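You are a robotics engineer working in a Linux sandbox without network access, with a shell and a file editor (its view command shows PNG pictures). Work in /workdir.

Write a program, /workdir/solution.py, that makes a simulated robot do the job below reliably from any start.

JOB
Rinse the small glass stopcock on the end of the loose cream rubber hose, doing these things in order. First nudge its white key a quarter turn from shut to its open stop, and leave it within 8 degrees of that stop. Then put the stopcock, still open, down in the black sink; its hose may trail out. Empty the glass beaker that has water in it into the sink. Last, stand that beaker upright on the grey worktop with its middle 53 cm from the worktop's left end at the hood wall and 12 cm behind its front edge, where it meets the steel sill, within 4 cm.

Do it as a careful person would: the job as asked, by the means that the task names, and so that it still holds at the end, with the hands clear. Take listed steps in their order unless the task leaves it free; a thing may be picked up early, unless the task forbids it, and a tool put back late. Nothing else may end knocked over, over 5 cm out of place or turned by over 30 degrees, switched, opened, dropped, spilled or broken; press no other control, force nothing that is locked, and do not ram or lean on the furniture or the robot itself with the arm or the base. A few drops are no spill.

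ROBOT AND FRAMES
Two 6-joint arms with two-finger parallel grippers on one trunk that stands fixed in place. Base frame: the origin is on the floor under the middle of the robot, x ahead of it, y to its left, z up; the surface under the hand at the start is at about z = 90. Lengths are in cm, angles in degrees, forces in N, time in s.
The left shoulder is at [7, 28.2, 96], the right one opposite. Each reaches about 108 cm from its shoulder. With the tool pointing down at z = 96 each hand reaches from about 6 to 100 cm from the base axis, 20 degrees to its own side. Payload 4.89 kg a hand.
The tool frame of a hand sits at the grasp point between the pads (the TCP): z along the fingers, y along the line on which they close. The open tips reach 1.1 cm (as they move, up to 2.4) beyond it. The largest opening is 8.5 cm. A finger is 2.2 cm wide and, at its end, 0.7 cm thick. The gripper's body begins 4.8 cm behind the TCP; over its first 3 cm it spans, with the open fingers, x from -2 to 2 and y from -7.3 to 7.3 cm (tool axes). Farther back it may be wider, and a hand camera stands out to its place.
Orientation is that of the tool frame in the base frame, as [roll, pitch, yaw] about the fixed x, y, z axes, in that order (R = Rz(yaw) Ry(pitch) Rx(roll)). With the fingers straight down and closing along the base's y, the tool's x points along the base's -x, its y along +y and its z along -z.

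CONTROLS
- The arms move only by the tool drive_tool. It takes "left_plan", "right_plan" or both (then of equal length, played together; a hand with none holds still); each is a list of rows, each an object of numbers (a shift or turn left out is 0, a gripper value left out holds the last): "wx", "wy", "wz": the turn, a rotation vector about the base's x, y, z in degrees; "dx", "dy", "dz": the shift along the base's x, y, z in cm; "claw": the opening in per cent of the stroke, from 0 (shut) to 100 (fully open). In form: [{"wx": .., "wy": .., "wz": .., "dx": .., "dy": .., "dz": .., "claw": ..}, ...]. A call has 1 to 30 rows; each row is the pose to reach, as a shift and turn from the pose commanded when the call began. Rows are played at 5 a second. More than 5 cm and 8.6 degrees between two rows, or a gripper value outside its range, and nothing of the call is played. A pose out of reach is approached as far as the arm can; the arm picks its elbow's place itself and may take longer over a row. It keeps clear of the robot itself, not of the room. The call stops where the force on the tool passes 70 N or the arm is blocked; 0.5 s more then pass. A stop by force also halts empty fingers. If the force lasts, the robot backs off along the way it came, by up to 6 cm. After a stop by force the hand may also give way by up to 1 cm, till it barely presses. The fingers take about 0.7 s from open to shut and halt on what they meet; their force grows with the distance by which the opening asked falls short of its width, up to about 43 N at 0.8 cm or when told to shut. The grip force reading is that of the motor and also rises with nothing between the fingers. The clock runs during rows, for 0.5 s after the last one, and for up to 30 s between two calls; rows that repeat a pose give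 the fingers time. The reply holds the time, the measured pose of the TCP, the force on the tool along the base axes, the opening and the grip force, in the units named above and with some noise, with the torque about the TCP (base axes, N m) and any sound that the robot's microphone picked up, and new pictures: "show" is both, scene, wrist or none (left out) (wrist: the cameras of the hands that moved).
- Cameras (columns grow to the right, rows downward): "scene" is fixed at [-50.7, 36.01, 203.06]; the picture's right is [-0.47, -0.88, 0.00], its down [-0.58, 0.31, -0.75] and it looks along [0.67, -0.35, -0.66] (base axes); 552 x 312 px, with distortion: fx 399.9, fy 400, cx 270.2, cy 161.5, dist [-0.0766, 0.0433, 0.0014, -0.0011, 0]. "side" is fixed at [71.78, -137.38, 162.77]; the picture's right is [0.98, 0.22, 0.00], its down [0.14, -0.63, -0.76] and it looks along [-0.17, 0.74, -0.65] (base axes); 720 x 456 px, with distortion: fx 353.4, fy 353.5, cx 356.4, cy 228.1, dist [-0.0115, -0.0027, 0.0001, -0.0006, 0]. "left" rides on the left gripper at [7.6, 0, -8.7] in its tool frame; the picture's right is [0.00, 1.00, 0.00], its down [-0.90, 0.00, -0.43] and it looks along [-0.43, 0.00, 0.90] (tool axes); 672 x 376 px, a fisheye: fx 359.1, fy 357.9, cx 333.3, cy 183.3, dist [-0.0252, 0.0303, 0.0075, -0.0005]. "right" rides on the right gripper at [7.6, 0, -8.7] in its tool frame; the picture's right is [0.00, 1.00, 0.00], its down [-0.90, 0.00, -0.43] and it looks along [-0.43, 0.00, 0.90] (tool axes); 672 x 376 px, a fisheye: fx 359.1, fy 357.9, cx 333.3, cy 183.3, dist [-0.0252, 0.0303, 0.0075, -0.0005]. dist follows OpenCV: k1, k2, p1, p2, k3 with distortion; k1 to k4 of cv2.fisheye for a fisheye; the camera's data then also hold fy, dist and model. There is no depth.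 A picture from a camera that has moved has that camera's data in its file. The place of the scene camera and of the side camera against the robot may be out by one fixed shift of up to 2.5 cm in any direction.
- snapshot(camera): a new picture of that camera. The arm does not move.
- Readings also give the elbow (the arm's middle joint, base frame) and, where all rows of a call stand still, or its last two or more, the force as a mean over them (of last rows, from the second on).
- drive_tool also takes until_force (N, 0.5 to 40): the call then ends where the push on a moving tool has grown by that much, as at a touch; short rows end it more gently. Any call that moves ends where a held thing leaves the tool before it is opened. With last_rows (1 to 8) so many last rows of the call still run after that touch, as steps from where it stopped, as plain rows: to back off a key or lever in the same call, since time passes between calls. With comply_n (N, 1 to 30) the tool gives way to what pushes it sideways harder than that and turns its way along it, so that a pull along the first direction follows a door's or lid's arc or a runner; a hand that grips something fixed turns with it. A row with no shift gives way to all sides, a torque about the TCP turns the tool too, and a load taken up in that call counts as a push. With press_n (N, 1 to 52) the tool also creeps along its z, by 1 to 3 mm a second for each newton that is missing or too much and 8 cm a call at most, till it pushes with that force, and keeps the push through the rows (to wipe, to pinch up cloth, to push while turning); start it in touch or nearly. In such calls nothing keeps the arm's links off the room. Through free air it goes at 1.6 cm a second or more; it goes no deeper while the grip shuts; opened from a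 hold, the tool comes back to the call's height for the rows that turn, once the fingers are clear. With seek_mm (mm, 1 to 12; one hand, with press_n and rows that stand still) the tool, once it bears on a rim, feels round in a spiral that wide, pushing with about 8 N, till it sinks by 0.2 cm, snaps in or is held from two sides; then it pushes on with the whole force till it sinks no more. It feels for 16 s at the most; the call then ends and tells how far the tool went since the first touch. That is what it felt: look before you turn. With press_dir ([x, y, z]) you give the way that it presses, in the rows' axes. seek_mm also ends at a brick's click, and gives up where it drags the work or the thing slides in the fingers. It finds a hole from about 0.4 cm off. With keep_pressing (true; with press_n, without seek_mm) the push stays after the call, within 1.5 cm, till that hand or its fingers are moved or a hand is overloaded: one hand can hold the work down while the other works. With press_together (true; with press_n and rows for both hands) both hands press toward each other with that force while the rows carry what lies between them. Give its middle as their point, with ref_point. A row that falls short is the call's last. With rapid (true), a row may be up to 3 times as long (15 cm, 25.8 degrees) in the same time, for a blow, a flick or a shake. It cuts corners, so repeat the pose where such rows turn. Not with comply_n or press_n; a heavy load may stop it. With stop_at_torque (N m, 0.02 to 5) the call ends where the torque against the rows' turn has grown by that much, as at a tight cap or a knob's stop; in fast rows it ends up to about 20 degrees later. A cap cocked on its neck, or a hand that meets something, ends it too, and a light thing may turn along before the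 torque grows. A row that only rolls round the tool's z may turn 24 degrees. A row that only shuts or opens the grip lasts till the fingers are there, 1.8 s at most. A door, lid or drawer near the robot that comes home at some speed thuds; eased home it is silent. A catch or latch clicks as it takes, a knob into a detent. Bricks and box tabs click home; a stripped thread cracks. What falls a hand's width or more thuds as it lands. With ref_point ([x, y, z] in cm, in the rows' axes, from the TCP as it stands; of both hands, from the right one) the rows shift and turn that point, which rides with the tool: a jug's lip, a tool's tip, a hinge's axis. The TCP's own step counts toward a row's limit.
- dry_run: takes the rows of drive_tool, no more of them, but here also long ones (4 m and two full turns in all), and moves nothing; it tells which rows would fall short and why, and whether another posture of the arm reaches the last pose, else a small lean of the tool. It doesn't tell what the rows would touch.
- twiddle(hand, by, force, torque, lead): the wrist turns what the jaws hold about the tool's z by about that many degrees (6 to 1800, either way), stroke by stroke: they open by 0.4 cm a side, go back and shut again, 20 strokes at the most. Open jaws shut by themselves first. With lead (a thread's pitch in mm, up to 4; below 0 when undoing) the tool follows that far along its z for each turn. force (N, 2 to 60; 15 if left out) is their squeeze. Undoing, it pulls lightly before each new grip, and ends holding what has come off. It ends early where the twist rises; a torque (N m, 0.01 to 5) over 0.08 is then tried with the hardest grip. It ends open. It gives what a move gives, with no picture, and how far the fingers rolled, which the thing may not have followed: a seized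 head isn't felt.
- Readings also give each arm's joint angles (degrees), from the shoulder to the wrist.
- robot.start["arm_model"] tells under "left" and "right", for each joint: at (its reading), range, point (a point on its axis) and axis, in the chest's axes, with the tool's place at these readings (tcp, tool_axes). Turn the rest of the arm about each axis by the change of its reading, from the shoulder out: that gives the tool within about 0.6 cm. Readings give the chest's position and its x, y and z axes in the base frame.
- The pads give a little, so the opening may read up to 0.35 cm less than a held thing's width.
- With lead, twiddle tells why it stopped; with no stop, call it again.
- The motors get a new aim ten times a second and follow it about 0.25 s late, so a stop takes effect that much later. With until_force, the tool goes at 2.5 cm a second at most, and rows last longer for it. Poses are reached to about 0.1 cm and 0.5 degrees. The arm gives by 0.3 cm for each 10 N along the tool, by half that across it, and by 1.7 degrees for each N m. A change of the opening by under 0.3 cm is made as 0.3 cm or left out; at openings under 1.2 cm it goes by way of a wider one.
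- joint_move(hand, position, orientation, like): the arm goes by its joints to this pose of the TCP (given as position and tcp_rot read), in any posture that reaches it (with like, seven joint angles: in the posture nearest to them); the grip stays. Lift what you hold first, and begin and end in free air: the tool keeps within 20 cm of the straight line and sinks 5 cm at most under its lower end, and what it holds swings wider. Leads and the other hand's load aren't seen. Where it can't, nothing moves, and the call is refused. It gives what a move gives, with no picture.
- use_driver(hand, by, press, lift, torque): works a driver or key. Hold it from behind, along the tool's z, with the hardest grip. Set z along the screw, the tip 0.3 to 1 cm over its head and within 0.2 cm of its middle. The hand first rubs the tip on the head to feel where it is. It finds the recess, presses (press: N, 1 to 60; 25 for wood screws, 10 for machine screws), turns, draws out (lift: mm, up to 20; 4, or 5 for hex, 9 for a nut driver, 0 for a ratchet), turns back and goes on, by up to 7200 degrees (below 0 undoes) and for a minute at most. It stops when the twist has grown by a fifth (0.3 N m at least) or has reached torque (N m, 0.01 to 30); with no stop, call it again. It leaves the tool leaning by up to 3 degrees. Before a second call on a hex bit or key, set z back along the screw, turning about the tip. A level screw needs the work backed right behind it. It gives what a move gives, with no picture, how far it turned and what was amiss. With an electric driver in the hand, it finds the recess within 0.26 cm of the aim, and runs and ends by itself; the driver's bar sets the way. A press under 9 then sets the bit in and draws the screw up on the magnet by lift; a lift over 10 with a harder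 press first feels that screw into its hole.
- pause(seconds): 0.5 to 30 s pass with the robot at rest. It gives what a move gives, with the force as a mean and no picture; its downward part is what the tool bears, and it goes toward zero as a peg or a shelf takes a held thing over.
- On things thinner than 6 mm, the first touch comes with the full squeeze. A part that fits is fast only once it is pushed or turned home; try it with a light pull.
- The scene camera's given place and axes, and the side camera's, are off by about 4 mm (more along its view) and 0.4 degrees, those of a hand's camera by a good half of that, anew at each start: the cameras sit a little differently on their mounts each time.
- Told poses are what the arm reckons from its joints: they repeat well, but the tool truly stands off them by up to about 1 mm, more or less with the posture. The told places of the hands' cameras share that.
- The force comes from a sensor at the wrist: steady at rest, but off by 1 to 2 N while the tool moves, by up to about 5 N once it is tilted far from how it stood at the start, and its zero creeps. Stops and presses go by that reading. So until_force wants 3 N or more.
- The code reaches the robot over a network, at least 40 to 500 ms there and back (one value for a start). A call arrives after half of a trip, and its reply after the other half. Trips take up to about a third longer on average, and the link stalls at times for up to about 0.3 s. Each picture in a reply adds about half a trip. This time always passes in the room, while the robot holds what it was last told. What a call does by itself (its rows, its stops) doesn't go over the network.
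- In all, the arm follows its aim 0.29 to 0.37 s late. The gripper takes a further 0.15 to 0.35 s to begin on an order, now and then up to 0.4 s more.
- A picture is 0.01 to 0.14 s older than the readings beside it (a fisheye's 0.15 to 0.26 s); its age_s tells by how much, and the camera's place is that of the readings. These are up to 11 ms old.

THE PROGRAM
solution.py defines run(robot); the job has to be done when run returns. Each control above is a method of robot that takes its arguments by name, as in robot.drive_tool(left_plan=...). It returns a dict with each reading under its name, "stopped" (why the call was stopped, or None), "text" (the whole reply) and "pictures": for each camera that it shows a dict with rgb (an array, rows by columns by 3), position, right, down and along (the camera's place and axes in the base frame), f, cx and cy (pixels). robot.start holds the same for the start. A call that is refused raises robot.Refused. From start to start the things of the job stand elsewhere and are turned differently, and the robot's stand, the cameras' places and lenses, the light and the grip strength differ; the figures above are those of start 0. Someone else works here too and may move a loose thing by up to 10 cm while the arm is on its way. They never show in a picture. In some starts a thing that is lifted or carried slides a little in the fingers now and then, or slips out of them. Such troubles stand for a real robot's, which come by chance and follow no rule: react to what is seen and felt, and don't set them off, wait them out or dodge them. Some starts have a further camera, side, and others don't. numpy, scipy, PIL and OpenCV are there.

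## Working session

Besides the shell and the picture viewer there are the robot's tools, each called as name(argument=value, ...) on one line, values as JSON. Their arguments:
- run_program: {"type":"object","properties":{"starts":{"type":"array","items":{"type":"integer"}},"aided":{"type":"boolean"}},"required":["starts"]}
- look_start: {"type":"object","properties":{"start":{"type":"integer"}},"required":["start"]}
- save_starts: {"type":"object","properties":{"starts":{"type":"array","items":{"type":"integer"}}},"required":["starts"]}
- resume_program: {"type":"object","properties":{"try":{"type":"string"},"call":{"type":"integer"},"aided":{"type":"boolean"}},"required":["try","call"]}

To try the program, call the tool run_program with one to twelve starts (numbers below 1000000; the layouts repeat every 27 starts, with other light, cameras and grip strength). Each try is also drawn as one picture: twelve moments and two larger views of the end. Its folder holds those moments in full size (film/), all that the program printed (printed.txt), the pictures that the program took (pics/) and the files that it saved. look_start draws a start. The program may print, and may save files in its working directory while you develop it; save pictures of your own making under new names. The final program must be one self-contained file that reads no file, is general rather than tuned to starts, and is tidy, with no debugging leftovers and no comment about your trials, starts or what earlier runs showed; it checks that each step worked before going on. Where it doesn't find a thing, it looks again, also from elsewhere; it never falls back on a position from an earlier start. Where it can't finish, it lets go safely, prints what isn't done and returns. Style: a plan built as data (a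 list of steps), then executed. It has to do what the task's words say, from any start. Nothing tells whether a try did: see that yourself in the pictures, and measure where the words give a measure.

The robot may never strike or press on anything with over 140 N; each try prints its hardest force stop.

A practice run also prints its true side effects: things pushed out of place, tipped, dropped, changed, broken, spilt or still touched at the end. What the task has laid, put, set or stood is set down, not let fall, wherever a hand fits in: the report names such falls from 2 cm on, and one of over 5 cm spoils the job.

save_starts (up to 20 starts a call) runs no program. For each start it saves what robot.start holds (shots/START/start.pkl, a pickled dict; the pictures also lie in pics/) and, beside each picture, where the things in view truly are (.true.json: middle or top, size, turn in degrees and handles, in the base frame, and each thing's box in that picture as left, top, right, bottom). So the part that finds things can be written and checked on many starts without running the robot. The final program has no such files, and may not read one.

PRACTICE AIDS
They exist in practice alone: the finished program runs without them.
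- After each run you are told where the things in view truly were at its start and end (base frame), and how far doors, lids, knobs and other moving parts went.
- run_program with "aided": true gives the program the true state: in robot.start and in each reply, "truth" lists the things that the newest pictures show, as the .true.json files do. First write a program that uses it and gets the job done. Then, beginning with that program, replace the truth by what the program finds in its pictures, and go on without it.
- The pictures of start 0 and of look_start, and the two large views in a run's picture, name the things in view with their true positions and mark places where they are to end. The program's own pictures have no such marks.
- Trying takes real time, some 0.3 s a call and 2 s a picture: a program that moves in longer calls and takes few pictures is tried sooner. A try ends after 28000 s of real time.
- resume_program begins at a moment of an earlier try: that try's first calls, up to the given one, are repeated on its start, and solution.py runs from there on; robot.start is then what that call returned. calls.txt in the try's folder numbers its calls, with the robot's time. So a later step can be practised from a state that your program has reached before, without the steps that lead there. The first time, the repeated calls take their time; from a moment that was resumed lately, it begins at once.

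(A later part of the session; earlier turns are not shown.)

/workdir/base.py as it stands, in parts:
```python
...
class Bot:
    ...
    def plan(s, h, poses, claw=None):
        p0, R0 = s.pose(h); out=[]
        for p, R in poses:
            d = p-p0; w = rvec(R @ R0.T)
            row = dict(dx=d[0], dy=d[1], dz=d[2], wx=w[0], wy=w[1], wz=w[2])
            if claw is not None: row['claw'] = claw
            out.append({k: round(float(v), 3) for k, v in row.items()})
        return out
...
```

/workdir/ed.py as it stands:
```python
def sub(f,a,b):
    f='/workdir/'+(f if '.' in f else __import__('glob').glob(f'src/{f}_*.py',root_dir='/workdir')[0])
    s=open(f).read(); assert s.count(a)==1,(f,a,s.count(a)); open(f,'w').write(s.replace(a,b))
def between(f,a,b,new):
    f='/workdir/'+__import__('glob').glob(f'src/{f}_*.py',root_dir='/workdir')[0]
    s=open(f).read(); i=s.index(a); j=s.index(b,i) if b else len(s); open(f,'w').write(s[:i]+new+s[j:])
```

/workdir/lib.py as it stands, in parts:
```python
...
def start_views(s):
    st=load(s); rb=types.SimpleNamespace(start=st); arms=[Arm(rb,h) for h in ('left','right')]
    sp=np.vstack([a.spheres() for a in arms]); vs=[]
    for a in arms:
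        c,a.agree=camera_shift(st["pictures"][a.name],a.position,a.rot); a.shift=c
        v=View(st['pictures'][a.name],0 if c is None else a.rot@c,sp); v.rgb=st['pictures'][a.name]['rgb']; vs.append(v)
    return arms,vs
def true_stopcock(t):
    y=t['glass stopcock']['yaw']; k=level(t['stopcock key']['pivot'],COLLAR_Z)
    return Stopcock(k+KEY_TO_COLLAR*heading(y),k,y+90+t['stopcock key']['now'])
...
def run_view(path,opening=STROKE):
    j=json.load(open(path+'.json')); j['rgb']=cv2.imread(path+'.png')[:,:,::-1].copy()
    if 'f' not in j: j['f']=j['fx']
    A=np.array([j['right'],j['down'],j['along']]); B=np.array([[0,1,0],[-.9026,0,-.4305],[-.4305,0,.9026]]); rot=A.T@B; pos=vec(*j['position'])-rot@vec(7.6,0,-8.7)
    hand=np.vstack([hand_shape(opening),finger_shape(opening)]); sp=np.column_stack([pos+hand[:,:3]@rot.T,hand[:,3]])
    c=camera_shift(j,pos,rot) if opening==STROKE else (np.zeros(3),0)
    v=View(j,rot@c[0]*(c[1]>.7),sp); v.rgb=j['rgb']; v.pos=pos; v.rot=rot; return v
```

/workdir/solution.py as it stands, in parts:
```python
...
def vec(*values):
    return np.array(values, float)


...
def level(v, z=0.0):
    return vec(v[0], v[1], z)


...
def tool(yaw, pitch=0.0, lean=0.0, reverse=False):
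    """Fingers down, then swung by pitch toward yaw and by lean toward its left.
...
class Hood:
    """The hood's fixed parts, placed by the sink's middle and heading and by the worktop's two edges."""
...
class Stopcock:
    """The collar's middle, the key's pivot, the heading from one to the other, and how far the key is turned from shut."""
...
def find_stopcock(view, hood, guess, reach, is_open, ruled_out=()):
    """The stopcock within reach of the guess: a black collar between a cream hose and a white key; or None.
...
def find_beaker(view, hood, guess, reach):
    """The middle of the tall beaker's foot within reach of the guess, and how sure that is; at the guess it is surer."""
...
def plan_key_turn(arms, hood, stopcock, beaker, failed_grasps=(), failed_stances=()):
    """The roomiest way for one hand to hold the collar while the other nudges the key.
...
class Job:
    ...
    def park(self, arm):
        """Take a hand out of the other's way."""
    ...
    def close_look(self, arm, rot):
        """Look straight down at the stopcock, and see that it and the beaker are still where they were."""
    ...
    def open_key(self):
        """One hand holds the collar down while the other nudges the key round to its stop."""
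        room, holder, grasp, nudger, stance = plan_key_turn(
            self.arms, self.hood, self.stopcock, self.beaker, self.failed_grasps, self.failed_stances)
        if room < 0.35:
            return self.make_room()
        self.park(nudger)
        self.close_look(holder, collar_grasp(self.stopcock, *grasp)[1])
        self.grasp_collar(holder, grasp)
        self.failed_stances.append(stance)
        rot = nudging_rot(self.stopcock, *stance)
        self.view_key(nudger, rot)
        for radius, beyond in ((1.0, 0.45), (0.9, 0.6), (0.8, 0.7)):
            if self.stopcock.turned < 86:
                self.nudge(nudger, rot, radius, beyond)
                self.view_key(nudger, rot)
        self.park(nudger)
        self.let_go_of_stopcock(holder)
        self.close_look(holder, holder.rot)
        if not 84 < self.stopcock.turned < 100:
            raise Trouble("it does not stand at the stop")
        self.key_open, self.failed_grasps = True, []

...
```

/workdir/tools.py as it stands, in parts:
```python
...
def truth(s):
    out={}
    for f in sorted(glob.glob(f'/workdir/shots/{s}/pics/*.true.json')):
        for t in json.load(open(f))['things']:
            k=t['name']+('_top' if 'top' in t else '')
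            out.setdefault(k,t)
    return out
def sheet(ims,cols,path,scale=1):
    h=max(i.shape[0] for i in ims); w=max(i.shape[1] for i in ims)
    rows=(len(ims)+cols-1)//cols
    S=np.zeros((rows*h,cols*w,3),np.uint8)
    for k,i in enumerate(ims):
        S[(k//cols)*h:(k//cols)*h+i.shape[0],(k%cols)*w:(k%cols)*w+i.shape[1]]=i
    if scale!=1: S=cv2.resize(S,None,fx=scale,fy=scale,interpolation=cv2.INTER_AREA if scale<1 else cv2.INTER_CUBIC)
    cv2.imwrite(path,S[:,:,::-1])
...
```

run_program(starts=[297,305,285,286,289,279,280,281,282])

```text
start 297: the program ran to its end; ended at 224 s after 101 calls; force stops 0; side effects: none; picture: runs/016_start297/film.png
truly, at the start (base frame, cm): stopcock key middle [48.4, -0.2, 93.0], turned to 0.0 degrees (shut 0.0, open 90.0); glass stopcock middle [50.3, 2.6, 91.1], turned 55.0 degrees; cup sink top [68.0, 38.0, 75.7], turned -90.0 degrees; tall beaker middle [55.1, 15.7, 95.6], turned 105.0 degrees; cup sink middle [68.0, 38.0, 80.7], turned -90.0 degrees; hood worktop front top [47.5, -50.0, 90.0], turned -90.0 degrees; tube cap middle [70.7, 2.8, 100.3], turned -90.0 degrees; tube cap middle [69.7, 7.1, 100.3], turned -90.0 degrees; spare hose middle [66.1, -4.7, 92.8]; stirring rod middle [63.3, 5.0, 90.3], turned -94.0 degrees; assay tube middle [70.7, 2.8, 95.5], turned -90.0 degrees; assay tube middle [69.7, 7.1, 95.5], turned -90.0 degrees; sponge middle [71.0, 20.5, 91.6]; evaporating basin middle [71.0, -13.0, 91.8], turned -90.0 degrees; small rack middle [72.0, 2.0, 92.6], turned -77.0 degrees
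truly, at the end (base frame, cm): stopcock key middle [66.8, 39.4, 78.2], turned to 90.0 degrees (shut 0.0, open 90.0); glass stopcock middle [64.7, 36.3, 77.2], turned -99.0 degrees; cup sink top [68.0, 38.0, 75.7], turned -90.0 degrees; tall beaker middle [46.8, -0.5, 95.6], turned 105.0 degrees; cup sink middle [68.0, 38.0, 80.7], turned -90.0 degrees; hood worktop front top [47.5, -50.0, 90.0], turned -90.0 degrees; tube cap middle [69.7, 7.1, 100.3], turned -90.0 degrees; tube cap middle [70.7, 2.8, 100.3], turned -90.0 degrees; hood light switch middle [25.2, 58.0, 130.1], turned to 11.0 degrees (shut -11.0, open 11.0); stirring rod middle [63.2, 5.0, 90.4], turned -94.0 degrees; hood fan switch middle [25.2, 58.0, 115.1], turned to 11.0 degrees (shut -11.0, open 11.0); spare hose middle [54.6, 38.5, 87.9]; assay tube middle [70.7, 2.8, 95.5], turned -90.0 degrees; evaporating basin middle [71.0, -13.0, 91.8], turned -90.0 degrees; assay tube middle [69.7, 7.1, 95.5], turned -90.0 degrees; sponge middle [71.0, 20.5, 91.6]
truly, parts that move: stopcock key turns from 0 (shut) to 90 (open) degrees: 0 at the start, 0 to 90 on the way, 90 at the end; hood fan switch turns from -11 (shut) to 11 (open) degrees: 11 at the start, 11 to 11 on the way, 11 at the end; battery balance tare key slides from 0 (shut) to 2 (open) mm: -0 at the start, -0 to -0 on the way, -0 at the end; water tap lever turns from 0 (shut) to 80 (open) degrees: 0 at the start, 0 to 0 on the way, 0 at the end; hood light switch turns from -11 (shut) to 11 (open) degrees: 11 at the start, 11 to 11 on the way, 11 at the end
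Done.

start 305: the program ran to its end; ended at 208 s after 103 calls; force stops 0; side effects: none; picture: runs/016_start305/film.png
truly, at the start (base frame, cm): stopcock key middle [54.5, -12.5, 93.0], turned to 0.0 degrees (shut 0.0, open 90.0); glass stopcock middle [57.6, -13.9, 91.1], turned -23.0 degrees; cup sink top [73.0, 33.0, 75.7], turned -90.0 degrees; tall beaker middle [59.0, 8.7, 95.6], turned -38.0 degrees; cup sink middle [73.0, 33.0, 80.7], turned -90.0 degrees; hood worktop front top [52.5, -55.0, 90.0], turned -90.0 degrees; spare hose middle [67.9, -35.8, 92.0]; evaporating basin middle [76.0, -18.0, 91.8], turned -90.0 degrees; tube cap middle [74.7, 2.1, 100.3], turned -90.0 degrees; stirring rod middle [68.3, 0.0, 90.3], turned -94.0 degrees; assay tube middle [74.7, 2.1, 95.5], turned -90.0 degrees; medium beaker middle [73.0, -42.0, 94.8], turned -62.0 degrees; small rack middle [77.0, -3.0, 92.6], turned -77.0 degrees; sponge middle [76.0, 15.5, 91.6]; weighing boat middle [87.0, -23.5, 90.5], turned -105.0 degrees
truly, at the end (base frame, cm): stopcock key middle [74.8, 40.0, 76.9], turned to 89.8 degrees (shut 0.0, open 90.0); glass stopcock middle [74.0, 38.1, 80.2], turned 179.0 degrees; cup sink top [73.0, 33.0, 75.7], turned -90.0 degrees; tall beaker middle [51.8, -5.3, 95.6], turned -38.0 degrees; cup sink middle [73.0, 33.0, 80.7], turned -90.0 degrees; hood worktop front top [52.5, -55.0, 90.0], turned -90.0 degrees; tube cap middle [75.7, -2.2, 100.3], turned -90.0 degrees; tube cap middle [74.7, 2.1, 100.3], turned -90.0 degrees; hood light switch middle [30.2, 53.0, 130.1], turned to 11.0 degrees (shut -11.0, open 11.0); hood fan switch middle [30.2, 53.0, 115.1], turned to 11.0 degrees (shut -11.0,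 open 11.0); stirring rod middle [68.3, 0.0, 90.3], turned -94.0 degrees; spare hose middle [53.7, 41.8, 90.5]; assay tube middle [75.7, -2.2, 95.5], turned -90.0 degrees; evaporating basin middle [76.0, -18.0, 91.8], turned -90.0 degrees; assay tube middle [74.7, 2.1, 95.5], turned -90.0 degrees; sponge middle [76.0, 15.5, 91.6]
truly, parts that move: stopcock key turns from 0 (shut) to 90 (open) degrees: 0 at the start, 0 to 89.8 on the way, 89.8 at the end; hood fan switch turns from -11 (shut) to 11 (open) degrees: 11 at the start, 11 to 11 on the way, 11 at the end; battery balance tare key slides from 0 (shut) to 2 (open) mm: -0 at the start, -0 to -0 on the way, -0 at the end; water tap lever turns from 0 (shut) to 80 (open) degrees: 0 at the start, 0 to 0 on the way, 0 at the end; hood light switch turns from -11 (shut) to 11 (open) degrees: 11 at the start, 11 to 11 on the way, 11 at the end
Done.

start 285: the program ran to its end; ended at 212 s after 103 calls; force stops 0; side effects: none; picture: runs/016_start285/film.png
truly, at the start (base frame, cm): stopcock key middle [55.9, -15.9, 93.0], turned to 0.0 degrees (shut 0.0, open 90.0); glass stopcock middle [57.2, -19.0, 91.1], turned -67.0 degrees; cup sink top [68.0, 38.0, 75.7], turned -90.0 degrees; tall beaker middle [57.4, 17.5, 95.6], turned 87.0 degrees; cup sink middle [68.0, 38.0, 80.7], turned -90.0 degrees; hood worktop front top [47.5, -50.0, 90.0], turned -90.0 degrees; tube cap middle [70.7, 2.8, 100.3], turned -90.0 degrees; tube cap middle [69.7, 7.1, 100.3], turned -90.0 degrees; hood fan switch middle [25.2, 58.0, 115.1], turned to 11.0 degrees (shut -11.0, open 11.0); assay tube middle [70.7, 2.8, 95.5], turned -90.0 degrees; evaporating basin middle [71.0, -13.0, 91.8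], turned -90.0 degrees; stirring rod middle [63.3, 5.0, 90.3], turned -94.0 degrees; assay tube middle [69.7, 7.1, 95.5], turned -90.0 degrees; small rack middle [72.0, 2.0, 92.6], turned -77.0 degrees; medium beaker middle [68.0, -37.0, 94.8], turned -62.0 degrees; sponge middle [71.0, 20.5, 91.6]
truly, at the end (base frame, cm): stopcock key middle [75.9, 38.0, 78.7], turned to 90.0 degrees (shut 0.0, open 90.0); glass stopcock middle [72.0, 38.2, 78.9], turned 177.0 degrees; cup sink top [68.0, 38.0, 75.7], turned -90.0 degrees; tall beaker middle [47.5, -0.2, 95.6], turned 86.0 degrees; cup sink middle [68.0, 38.0, 80.7], turned -90.0 degrees; hood worktop front top [47.5, -50.0, 90.0], turned -90.0 degrees; tube cap middle [69.7, 7.1, 100.3], turned -90.0 degrees; tube cap middle [70.7, 2.8, 100.3], turned -90.0 degrees; spare hose middle [50.9, 44.6, 91.1]; hood light switch middle [25.2, 58.0, 130.1], turned to 11.0 degrees (shut -11.0, open 11.0); stirring rod middle [63.3, 5.0, 90.3], turned -94.0 degrees; hood fan switch middle [25.2, 58.0, 115.1], turned to 11.0 degrees (shut -11.0, open 11.0); assay tube middle [70.7, 2.8, 95.5], turned -90.0 degrees; evaporating basin middle [71.0, -13.0, 91.8], turned -90.0 degrees; assay tube middle [69.7, 7.1, 95.5], turned -90.0 degrees; sponge middle [71.0, 20.5, 91.6]
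truly, parts that move: stopcock key turns from 0 (shut) to 90 (open) degrees: 0 at the start, 0 to 90 on the way, 90 at the end; hood fan switch turns from -11 (shut) to 11 (open) degrees: 11 at the start, 11 to 11 on the way, 11 at the end; water tap lever turns from 0 (shut) to 80 (open) degrees: 0 at the start, 0 to 0 on the way, 0 at the end; hood light switch turns from -11 (shut) to 11 (open) degrees: 11 at the start, 11 to 11 on the way, 11 at the end
Done.

start 286: the program ran to its end; ended at 232 s after 101 calls; force stops 0; side effects: none; picture: runs/016_start286/film.png
truly, at the start (base frame, cm): stopcock key middle [46.8, 10.6, 93.0], turned to 0.0 degrees (shut 0.0, open 90.0); glass stopcock middle [50.2, 10.8, 91.1], turned 4.0 degrees; cup sink top [68.0, 43.0, 75.7], turned -90.0 degrees; tall beaker middle [49.9, 19.7, 95.6], turned -45.0 degrees; cup sink middle [68.0, 43.0, 80.7], turned -90.0 degrees; hood worktop front top [47.5, -45.0, 90.0], turned -90.0 degrees; spare hose middle [61.9, -5.7, 91.6]; tube cap middle [70.7, 7.8, 100.3], turned -90.0 degrees; tube cap middle [69.7, 12.1, 100.3], turned -90.0 degrees; stirring rod middle [63.3, 10.0, 90.3], turned -94.0 degrees; assay tube middle [70.7, 7.8, 95.5], turned -90.0 degrees; assay tube middle [69.7, 12.1, 95.5], turned -90.0 degrees; evaporating basin middle [71.0, -8.0, 91.8], turned -90.0 degrees; small rack middle [72.0, 7.0, 92.6], turned -77.0 degrees; sponge middle [71.0, 25.5, 91.6]; medium beaker middle [68.0, -32.0, 94.8], turned -62.0 degrees
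truly, at the end (base frame, cm): stopcock key middle [71.5, 49.7, 78.9], turned to 90.0 degrees (shut 0.0, open 90.0); glass stopcock middle [68.9, 46.9, 78.5], turned -117.0 degrees; tall beaker middle [46.6, 4.0, 95.6], turned -51.0 degrees; cup sink middle [68.0, 43.0, 80.7], turned -90.0 degrees; hood worktop front top [47.5, -45.0, 90.0], turned -90.0 degrees; spare hose middle [51.0, 44.7, 90.3]; tube cap middle [69.7, 12.1, 100.3], turned -90.0 degrees; tube cap middle [70.7, 7.8, 100.3], turned -90.0 degrees; hood light switch middle [25.2, 63.0, 130.1], turned to 11.0 degrees (shut -11.0, open 11.0); hood fan switch middle [25.2, 63.0, 115.1], turned to 11.0 degrees (shut -11.0, open 11.0); stirring rod middle [63.3, 10.0, 90.3], turned -94.0 degrees; assay tube middle [70.7, 7.8, 95.5], turned -90.0 degrees; evaporating basin middle [71.0, -8.0, 91.8], turned -90.0 degrees; assay tube middle [69.7, 12.1, 95.5], turned -90.0 degrees; sponge middle [71.0, 25.5, 91.6]; small rack middle [72.0, 7.0, 92.6], turned -77.0 degrees
truly, parts that move: stopcock key turns from 0 (shut) to 90 (open) degrees: 0 at the start, 0 to 90 on the way, 90 at the end; hood fan switch turns from -11 (shut) to 11 (open) degrees: 11 at the start, 11 to 11 on the way, 11 at the end; battery balance tare key slides from 0 (shut) to 2 (open) mm: -0 at the start, -0 to -0 on the way, -0 at the end; water tap lever turns from 0 (shut) to 80 (open) degrees: 0 at the start, 0 to 0 on the way, 0 at the end; hood light switch turns from -11 (shut) to 11 (open) degrees: 11 at the start, 11 to 11 on the way, 11 at the end
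Done.

start 289: the program ran to its end; ended at 250 s after 113 calls; force stops 0; side effects: none; picture: runs/016_start289/film.png
truly, at the start (base frame, cm): stopcock key middle [59.5, -8.6, 93.0], turned to 0.0 degrees (shut 0.0, open 90.0); glass stopcock middle [59.1, -5.3, 91.1], turned 96.0 degrees; cup sink top [73.0, 33.0, 75.7], turned -90.0 degrees; tall beaker middle [53.3, 7.6, 95.6], turned -23.0 degrees; cup sink middle [73.0, 33.0, 80.7], turned -90.0 degrees; hood worktop front top [52.5, -55.0, 90.0], turned -90.0 degrees; tube cap middle [75.7, -2.2, 100.3], turned -90.0 degrees; hood fan switch middle [30.2, 53.0, 115.1], turned to 11.0 degrees (shut -11.0, open 11.0); evaporating basin middle [76.0, -18.0, 91.8], turned -90.0 degrees; spare hose middle [46.6, -0.2, 94.1]; tube cap middle [74.7, 2.1, 100.3], turned -90.0 degrees; assay tube middle [75.7, -2.2, 95.5], turned -90.0 degrees; stirring rod middle [68.3, 0.0, 90.3], turned -94.0 degrees; assay tube middle [74.7, 2.1, 95.5], turned -90.0 degrees; medium beaker middle [73.0, -42.0, 94.8], turned -62.0 degrees; small rack middle [77.0, -3.0, 92.6], turned -77.0 degrees
truly, at the end (base frame, cm): stopcock key middle [69.5, 28.6, 79.6], turned to 86.9 degrees (shut 0.0, open 90.0); glass stopcock middle [69.2, 31.7, 77.4], turned 78.0 degrees; cup sink top [73.0, 33.0, 75.7], turned -90.0 degrees; tall beaker middle [51.7, -5.4, 95.6], turned -25.0 degrees; cup sink middle [73.0, 33.0, 80.7], turned -90.0 degrees; hood worktop front top [52.5, -55.0, 90.0], turned -90.0 degrees; tube cap middle [75.7, -2.2, 100.3], turned -90.0 degrees; hood light switch middle [30.2, 53.0, 130.1], turned to 11.0 degrees (shut -11.0, open 11.0); tube cap middle [74.7, 2.1, 100.3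], turned -90.0 degrees; hood fan switch middle [30.2, 53.0, 115.1], turned to 11.0 degrees (shut -11.0, open 11.0); stirring rod middle [68.3, 0.0, 90.3], turned -94.0 degrees; assay tube middle [75.7, -2.2, 95.5], turned -90.0 degrees; evaporating basin middle [76.0, -18.0, 91.8], turned -90.0 degrees; assay tube middle [74.7, 2.1, 95.5], turned -90.0 degrees; sponge middle [76.0, 15.5, 91.6]; small rack middle [77.0, -3.0, 92.6], turned -77.0 degrees
truly, parts that move: stopcock key turns from 0 (shut) to 90 (open) degrees: 0 at the start, 0 to 86.9 on the way, 86.9 at the end; hood fan switch turns from -11 (shut) to 11 (open) degrees: 11 at the start, 11 to 11 on the way, 11 at the end; battery balance tare key slides from 0 (shut) to 2 (open) mm: -0 at the start, -0 to -0 on the way, -0 at the end; water tap lever turns from 0 (shut) to 80 (open) degrees: 0 at the start, 0 to 0 on the way, 0 at the end; hood light switch turns from -11 (shut) to 11 (open) degrees: 11 at the start, 11 to 11 on the way, 11 at the end
Done.

start 279: the program ran to its end; ended at 219 s after 100 calls; force stops 0; side effects: none; picture: runs/016_start279/film.png
truly, at the start (base frame, cm): stopcock key middle [54.2, -21.7, 93.0], turned to 0.0 degrees (shut 0.0, open 90.0); glass stopcock middle [54.6, -18.3, 91.1], turned 84.0 degrees; cup sink top [68.0, 38.0, 75.7], turned -90.0 degrees; tall beaker middle [50.0, 13.0, 95.6], turned -90.0 degrees; cup sink middle [68.0, 38.0, 80.7], turned -90.0 degrees; hood worktop front top [47.5, -50.0, 90.0], turned -90.0 degrees; evaporating basin middle [71.0, -13.0, 91.8], turned -90.0 degrees; tube cap middle [70.7, 2.8, 100.3], turned -90.0 degrees; spare hose middle [45.3, 0.8, 92.1]; medium beaker middle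 [68.0, -37.0, 94.8], turned -62.0 degrees; tube cap middle [69.7, 7.1, 100.3], turned -90.0 degrees; assay tube middle [70.7, 2.8, 95.5], turned -90.0 degrees; stirring rod middle [63.3, 5.0, 90.3], turned -94.0 degrees; assay tube middle [69.7, 7.1, 95.5], turned -90.0 degrees; small rack middle [72.0, 2.0, 92.6], turned -77.0 degrees; sponge middle [71.0, 20.5, 91.6]
truly, at the end (base frame, cm): stopcock key middle [75.8, 31.4, 78.7], turned to 90.0 degrees (shut 0.0, open 90.0); glass stopcock middle [73.9, 34.2, 76.8], turned 122.0 degrees; cup sink top [68.0, 38.0, 75.7], turned -90.0 degrees; tall beaker middle [46.5, -0.5, 95.6], turned -94.0 degrees; cup sink middle [68.0, 38.0, 80.7], turned -90.0 degrees; hood worktop front top [47.5, -50.0, 90.0], turned -90.0 degrees; tube cap middle [69.7, 7.1, 100.3], turned -90.0 degrees; hood light switch middle [25.2, 58.0, 130.1], turned to 11.0 degrees (shut -11.0, open 11.0); tube cap middle [70.7, 2.8, 100.3], turned -90.0 degrees; hood fan switch middle [25.2, 58.0, 115.1], turned to 11.0 degrees (shut -11.0, open 11.0); stirring rod middle [63.3, 5.0, 90.3], turned -94.0 degrees; assay tube middle [70.7, 2.8, 95.5], turned -90.0 degrees; evaporating basin middle [71.0, -13.0, 91.8], turned -90.0 degrees; assay tube middle [69.7, 7.1, 95.5], turned -90.0 degrees; sponge middle [71.0, 20.5, 91.6]; small rack middle [72.0, 2.0, 92.6], turned -77.0 degrees
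truly, parts that move: stopcock key turns from 0 (shut) to 90 (open) degrees: 0 at the start, 0 to 90 on the way, 90 at the end; hood fan switch turns from -11 (shut) to 11 (open) degrees: 11 at the start, 11 to 11 on the way, 11 at the end; battery balance tare key slides from 0 (shut) to 2 (open) mm: -0 at the start, -0 to -0 on the way, -0 at the end; water tap lever turns from 0 (shut) to 80 (open) degrees: 0 at the start, 0 to 0 on the way, 0 at the end; hood light switch turns from -11 (shut) to 11 (open) degrees: 11 at the start, 11 to 11 on the way, 11 at the end
Done.

start 280: the program ran to its end; ended at 222 s after 107 calls; force stops 0; side effects: none; picture: runs/016_start280/film.png
truly, at the start (base frame, cm): stopcock key middle [59.1, 3.4, 93.0], turned to 0.0 degrees (shut 0.0, open 90.0); glass stopcock middle [56.3, 1.5, 91.1], turned -146.0 degrees; cup sink top [68.0, 38.0, 75.7], turned -90.0 degrees; tall beaker middle [54.4, 14.8, 95.6], turned -63.0 degrees; cup sink middle [68.0, 38.0, 80.7], turned -90.0 degrees; hood worktop front top [47.5, -50.0, 90.0], turned -90.0 degrees; tube cap middle [70.7, 2.8, 100.3], turned -90.0 degrees; tube cap middle [69.7, 7.1, 100.3], turned -90.0 degrees; spare hose middle [34.0, -10.0, 88.4]; stirring rod middle [63.3, 5.0, 90.3], turned -94.0 degrees; assay tube middle [70.7, 2.8, 95.5], turned -90.0 degrees; assay tube middle [69.7, 7.1, 95.5], turned -90.0 degrees; evaporating basin middle [71.0, -13.0, 91.8], turned -90.0 degrees; small rack middle [72.0, 2.0, 92.6], turned -77.0 degrees; sponge middle [71.0, 20.5, 91.6]; medium beaker middle [68.0, -37.0, 94.8], turned -62.0 degrees
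truly, at the end (base frame, cm): glass stopcock middle [70.3, 38.9, 78.9], turned 163.0 degrees; cup sink top [68.0, 38.0, 75.7], turned -90.0 degrees; tall beaker middle [46.4, -0.4, 95.6], turned -63.0 degrees; cup sink middle [68.0, 38.0, 80.7], turned -90.0 degrees; hood worktop front top [47.5, -50.0, 90.0], turned -90.0 degrees; tube cap middle [69.7, 7.1, 100.3], turned -90.0 degrees; tube cap middle [70.7, 2.8, 100.3], turned -90.0 degrees; hood light switch middle [25.2, 58.0, 130.1], turned to 11.0 degrees (shut -11.0, open 11.0); hood fan switch middle [25.2, 58.0, 115.1], turned to 11.0 degrees (shut -11.0, open 11.0); stirring rod middle [63.3, 5.0, 90.3], turned -94.0 degrees; spare hose middle [50.1, 47.4, 91.4]; assay tube middle [70.7, 2.8, 95.5], turned -90.0 degrees; evaporating basin middle [71.0, -13.0, 91.8], turned -90.0 degrees; assay tube middle [69.7, 7.1, 95.5], turned -90.0 degrees; sponge middle [71.0, 20.5, 91.6]; small rack middle [72.0, 2.0, 92.6], turned -77.0 degrees
truly, parts that move: stopcock key turns from 0 (shut) to 90 (open) degrees: 0 at the start, 0 to 90 on the way, 90 at the end; hood fan switch turns from -11 (shut) to 11 (open) degrees: 11 at the start, 11 to 11 on the way, 11 at the end; battery balance tare key slides from 0 (shut) to 2 (open) mm: -0 at the start, -0 to -0 on the way, -0 at the end; water tap lever turns from 0 (shut) to 80 (open) degrees: 0 at the start, 0 to 0 on the way, 0 at the end; hood light switch turns from -11 (shut) to 11 (open) degrees: 11 at the start, 11 to 11 on the way, 11 at the end
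Done.

start 281: the program ran to its end; ended at 221 s after 102 calls; force stops 0; side effects: none; picture: runs/016_start281/film.png
truly, at the start (base frame, cm): stopcock key middle [52.6, -19.9, 93.0], turned to 0.0 degrees (shut 0.0, open 90.0); glass stopcock middle [50.1, -17.7, 91.1], turned 139.0 degrees; cup sink top [73.0, 43.0, 75.7], turned -90.0 degrees; tall beaker middle [58.3, 19.2, 95.6], turned -30.0 degrees; cup sink middle [73.0, 43.0, 80.7], turned -90.0 degrees; hood worktop front top [52.5, -45.0, 90.0], turned -90.0 degrees; evaporating basin middle [76.0, -8.0, 91.8], turned -90.0 degrees; tube cap middle [74.7, 12.1, 100.3], turned -90.0 degrees; sponge middle [76.0, 25.5, 91.6]; tube cap middle [75.7, 7.8, 100.3], turned -90.0 degrees; medium beaker middle [73.0, -32.0, 94.8], turned -62.0 degrees; assay tube middle [74.7, 12.1, 95.5], turned -90.0 degrees; assay tube middle [75.7, 7.8, 95.5], turned -90.0 degrees; stirring rod middle [68.3, 10.0, 90.3], turned -94.0 degrees; spare hose middle [33.1, 0.1, 86.9]; small rack middle [77.0, 7.0, 92.6], turned -77.0 degrees
truly, at the end (base frame, cm): glass stopcock middle [80.4, 42.7, 77.9], turned 167.0 degrees; cup sink top [73.0, 43.0, 75.7], turned -90.0 degrees; tall beaker middle [52.4, 4.7, 95.6], turned -31.0 degrees; cup sink middle [73.0, 43.0, 80.7], turned -90.0 degrees; hood worktop front top [52.5, -45.0, 90.0], turned -90.0 degrees; tube cap middle [75.7, 7.8, 100.3], turned -90.0 degrees; tube cap middle [74.7, 12.1, 100.3], turned -90.0 degrees; hood light switch middle [30.2, 63.0, 130.1], turned to 11.0 degrees (shut -11.0, open 11.0); stirring rod middle [68.3, 10.0, 90.3], turned -94.0 degrees; hood fan switch middle [30.2, 63.0, 115.1], turned to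 11.0 degrees (shut -11.0, open 11.0); assay tube middle [75.7, 7.8, 95.5], turned -90.0 degrees; evaporating basin middle [76.0, -8.0, 91.8], turned -90.0 degrees; assay tube middle [74.7, 12.1, 95.5], turned -90.0 degrees; sponge middle [76.0, 25.5, 91.6]; spare hose middle [59.1, 51.2, 88.9]; small rack middle [77.0, 7.0, 92.6], turned -77.0 degrees
truly, parts that move: stopcock key turns from 0 (shut) to 90 (open) degrees: 0 at the start, 0 to 90 on the way, 90 at the end; hood light switch turns from -11 (shut) to 11 (open) degrees: 11 at the start, 11 to 11 on the way, 11 at the end; hood fan switch turns from -11 (shut) to 11 (open) degrees: 11 at the start, 11 to 11 on the way, 11 at the end; battery balance tare key slides from 0 (shut) to 2 (open) mm: -0 at the start, -0 to -0 on the way, -0 at the end; top drawer slides from 0 (shut) to 380 (open) mm: 0 at the start, 0 to 0 on the way, 0 at the end; water tap lever turns from 0 (shut) to 80 (open) degrees: 0 at the start, 0 to 0 on the way, 0 at the end
Done.

start 282: the program ran to its end; ended at 208 s after 102 calls; force stops 0; side effects: none; picture: runs/016_start282/film.png
truly, at the start (base frame, cm): stopcock key middle [45.8, -1.1, 93.0], turned to 0.0 degrees (shut 0.0, open 90.0); glass stopcock middle [44.6, 2.0, 91.1], turned 112.0 degrees; cup sink top [68.0, 38.0, 75.7], turned -90.0 degrees; tall beaker middle [55.0, 13.1, 95.6], turned 23.0 degrees; cup sink middle [68.0, 38.0, 80.7], turned -90.0 degrees; hood worktop front top [47.5, -50.0, 90.0], turned -90.0 degrees; tube cap middle [70.7, 2.8, 100.3], turned -90.0 degrees; tube cap middle [69.7, 7.1, 100.3], turned -90.0 degrees; stirring rod middle [63.3, 5.0, 90.3], turned -94.0 degrees; assay tube middle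 [70.7, 2.8, 95.5], turned -90.0 degrees; evaporating basin middle [71.0, -13.0, 91.8], turned -90.0 degrees; assay tube middle [69.7, 7.1, 95.5], turned -90.0 degrees; small rack middle [72.0, 2.0, 92.6], turned -77.0 degrees; medium beaker middle [68.0, -37.0, 94.8], turned -62.0 degrees; sponge middle [71.0, 20.5, 91.6]; spare hose middle [28.1, 14.4, 86.2]
truly, at the end (base frame, cm): glass stopcock middle [73.7, 36.5, 76.7], turned 150.0 degrees; cup sink top [68.0, 38.0, 75.7], turned -90.0 degrees; tall beaker middle [47.1, -0.2, 95.6], turned 23.0 degrees; cup sink middle [68.0, 38.0, 80.7], turned -90.0 degrees; hood worktop front top [47.5, -50.0, 90.0], turned -90.0 degrees; tube cap middle [70.7, 2.8, 100.3], turned -90.0 degrees; tube cap middle [69.7, 7.1, 100.3], turned -90.0 degrees; hood light switch middle [25.2, 58.0, 130.1], turned to 11.0 degrees (shut -11.0, open 11.0); hood fan switch middle [25.2, 58.0, 115.1], turned to 11.0 degrees (shut -11.0, open 11.0); stirring rod middle [63.3, 5.0, 90.3], turned -94.0 degrees; assay tube middle [70.7, 2.8, 95.5], turned -90.0 degrees; spare hose middle [55.8, 38.9, 87.0]; evaporating basin middle [71.0, -13.0, 91.8], turned -90.0 degrees; assay tube middle [69.7, 7.1, 95.5], turned -90.0 degrees; sponge middle [71.0, 20.5, 91.6]; small rack middle [72.0, 2.0, 92.6], turned -77.0 degrees
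truly, parts that move: stopcock key turns from 0 (shut) to 90 (open) degrees: 0 at the start, 0 to 90 on the way, 90 at the end; hood fan switch turns from -11 (shut) to 11 (open) degrees: 11 at the start, 11 to 11 on the way, 11 at the end; battery balance tare key slides from 0 (shut) to 2 (open) mm: -0 at the start, -0 to -0 on the way, -0 at the end; water tap lever turns from 0 (shut) to 80 (open) degrees: 0 at the start, 0 to 0 on the way, 0 at the end; hood light switch turns from -11 (shut) to 11 (open) degrees: 11 at the start, 11 to 11 on the way, 11 at the end
Done.
```

```bash
cd /workdir && ls runs/016_start289/pics/*.png | xargs -n1 basename | tr '\n' ' ' | sed 's/.png//g'; python - <<'E'
from tools import *
fs=sorted(glob.glob('runs/016_start289/pics/0*.png'))
fs=[f for f in fs if 20<int(f.split('/')[-1][:3])<62]
ims=[]
for f in fs[:6]:
    im=cv2.imread(f)[:,:,::-1].copy()[:300,170:500].copy(); cv2.putText(im,f.split('/')[-1],(5,20),0,.6,(255,0,0),2); ims.append(im)
sheet(ims,6,'v/a.png',1)
E
sed -n 17,50p runs/016_start289/calls.txt | tr '\n' ';'
```

```text
000_left 000_right 000_scene 000_side 003_left 007_right 011_left 017_left 020_left 032_left 036_left 042_right 054_right 062_left 067_left 071_left 096_left 101_left 105_right 108_right 111_right 139_right 141_left 17 32.4 s drive_tool;18 34.0 s drive_tool;19 36.5 s drive_tool;20 38.5 s drive_tool;21 40.0 s drive_tool;22 42.7 s drive_tool;23 45.1 s drive_tool;24 46.5 s pause;25 46.7 s snapshot;26 49.8 s drive_tool;27 51.0 s pause;28 51.3 s snapshot;29 54.5 s drive_tool;30 56.1 s drive_tool;31 59.6 s drive_tool;32 60.9 s pause;33 61.2 s snapshot;34 63.0 s drive_tool;35 65.3 s drive_tool;36 69.0 s drive_tool;37 72.0 s drive_tool;38 73.1 s drive_tool;39 74.3 s drive_tool;40 75.4 s drive_tool;41 76.6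 s pause;42 76.9 s snapshot;43 81.0 s drive_tool;44 82.8 s drive_tool;45 85.5 s drive_tool;46 87.5 s drive_tool;47 88.8 s pause;48 89.0 s snapshot;49 97.0 s drive_tool;50 99.4 s drive_tool;
```

View /workdir/v/a.png

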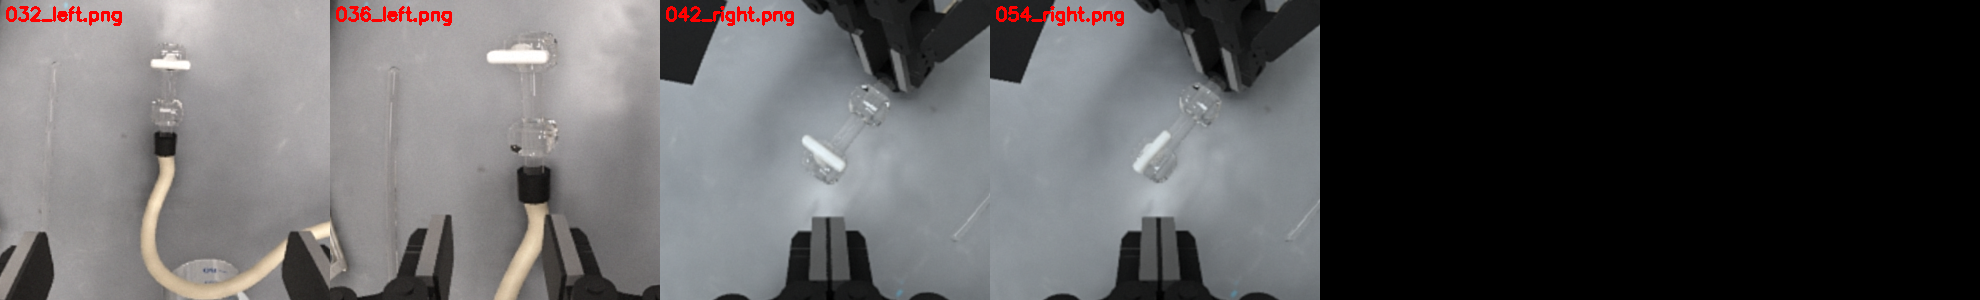

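View /workdir/runs/016_start289/film.png

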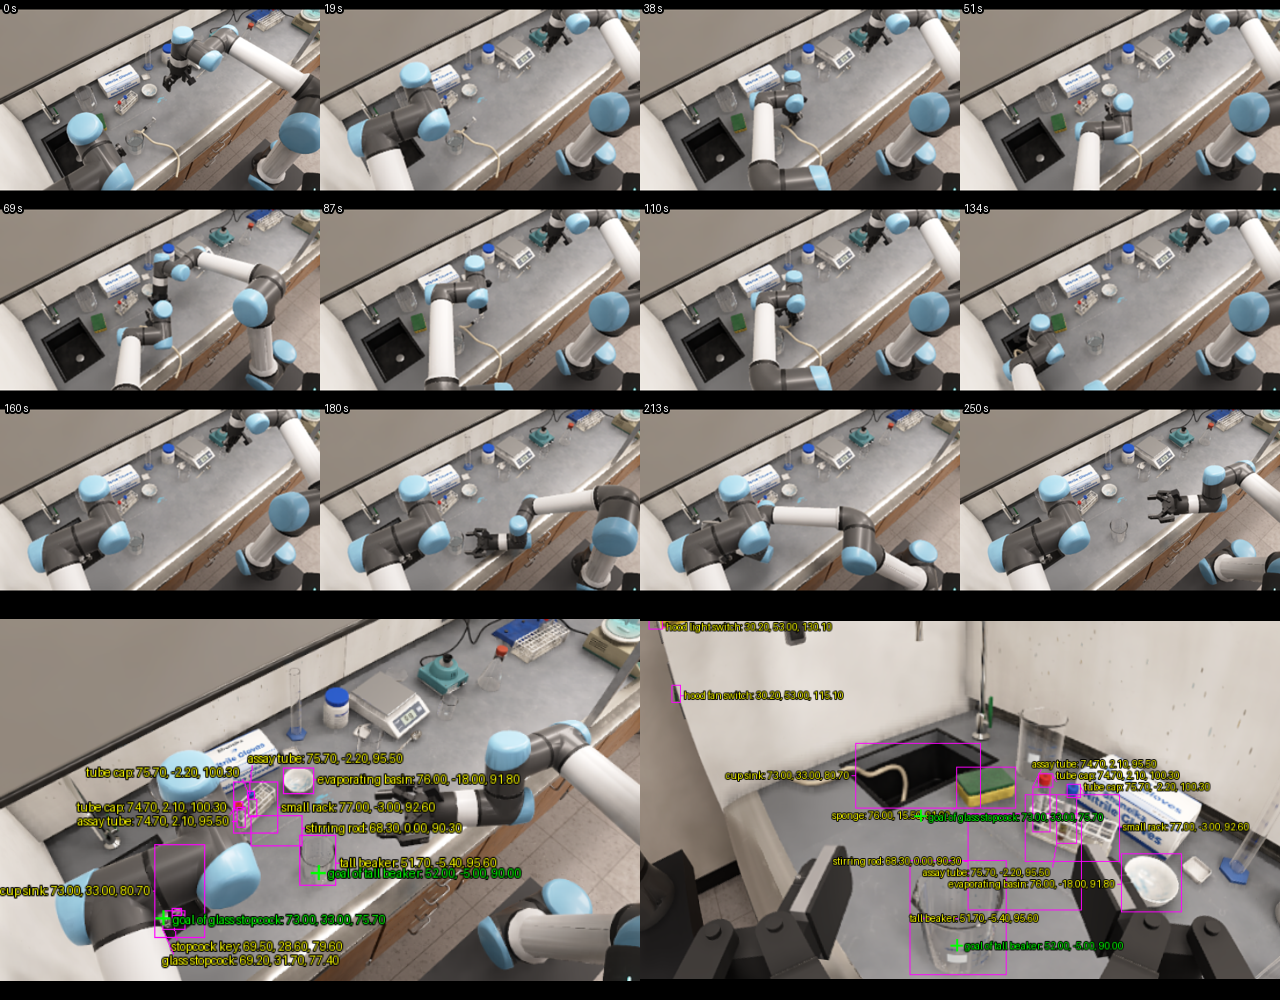

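```bash
cd /workdir && python - <<'E'
from ed import *
sub('f','''        room, holder, grasp, nudger, stance = plan_key_turn(
            self.arms, self.hood, self.stopcock, self.beaker, self.failed_grasps, self.failed_stances)
        if room < 0.35:
''','''        def plan():
            return plan_key_turn(self.arms, self.hood, self.stopcock, self.beaker, self.failed_grasps, self.failed_stances)

        if plan()[0] < 1.2:
            self.park(self.right)
            self.close_look(self.left, tool(self.hood.yaw))
        room, holder, grasp, nudger, stance = plan()
        if room < 0.35:
''')
E
cat src/[a-g]_*.py > solution.py; python mock.py > /tmp/m.txt 2>&1; grep -c '^Done' /tmp/m.txt; grep -v '^Done' /tmp/m.txt | grep -v '{} $' | cut -c1-240
python - <<'E'
from lib import *
arms,vs=start_views(19); h=Hood(vec(73,33,90),0,33,15)
for n in ('007_right','017_left'):
    v=run_view('runs/016_start289/pics/'+n); r=find_stopcock(v,h,v.pos,40 if 'right' in n else 14,False); b=find_beaker(run_view('runs/016_start289/pics/011_left'),h,vec(53,7,90),20)
    p=plan_key_turn(arms,h,r,b[0]); print(r.collar.round(2),r.key.round(2),round(r.yaw,1),b[0].round(2),p[0],p[2],p[4])
t=truth(19); T=true_stopcock(t); print(T.collar,T.key,T.yaw,t['tall beaker']['centre'])
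rng=np.random.default_rng(0)
for s in (0,19):
    arms,vs=start_views(s); t=truth(s); T=true_stopcock(t); h=Hood(vec(*t['cup sink_top']['top']),0,33,15); out=[]
    for i in range(16):
        e=lambda sd:level(rng.normal(0,sd,2))
        S=Stopcock(T.collar+e(.12),T.key+e(.1),0); out.append(round(plan_key_turn(arms,h,S,level(t['tall beaker']['centre'],90)+e(.15))[0],2))
    print(s,sorted(out))
E
```

```text
27
0 t 173 cpu 3 {'open_key.grasp_collar': 0.7, 'open_key.let_go_of_stopcock': 0.7, 'lay_stopcock.carry': 0.5, 'lay_stopcock': 0.5} 
16 t 174 cpu 3 {'grasp_collar.travel': 0.9, 'lay_stopcock.grasp_collar': 0.9, 'lay_stopcock.carry': 0.9} 
19 t 176 cpu 3 {'open_key.grasp_collar': 0.6, 'open_key.let_go_of_stopcock': 0.6} 
[58.52 -2.22 91.1 ] [59.37 -8.71 91.1 ] -82.5 [53.12  7.72 90.  ] 0.4397918791029676 (10, -20, False) (1, 20, 0)
[58.8  -2.13 91.1 ] [59.51 -8.63 91.1 ] -83.8 [53.12  7.72 90.  ] 0.697815052583846 (10, -20, False) (1, 20, 0)
[58.81011214 -2.03615549 91.1       ] [59.5 -8.6 91.1] -84.00000000000001 [53.3, 7.6, 95.6]
0 [0.39, 0.4, 0.4, 0.41, 0.42, 0.43, 0.44, 0.44, 0.49, 0.49, 0.52, 0.54, 0.54, 0.56, 0.64, 0.64]
19 [0.36, 0.43, 0.55, 0.56, 0.58, 0.59, 0.6, 0.61, 0.69, 0.73, 0.74, 0.76, 0.76, 0.8, 0.89, 0.92]
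```

```bash
cd /workdir && sed -i 's/if room < 0.35:/if room < 0.3:/' src/f_job.py && cat src/[a-g]_*.py > solution.py && python -m py_compile solution.py && cp solution.py /tmp/sol_017.py && cp -r src /tmp/src_017
```

```text
(no output)
```

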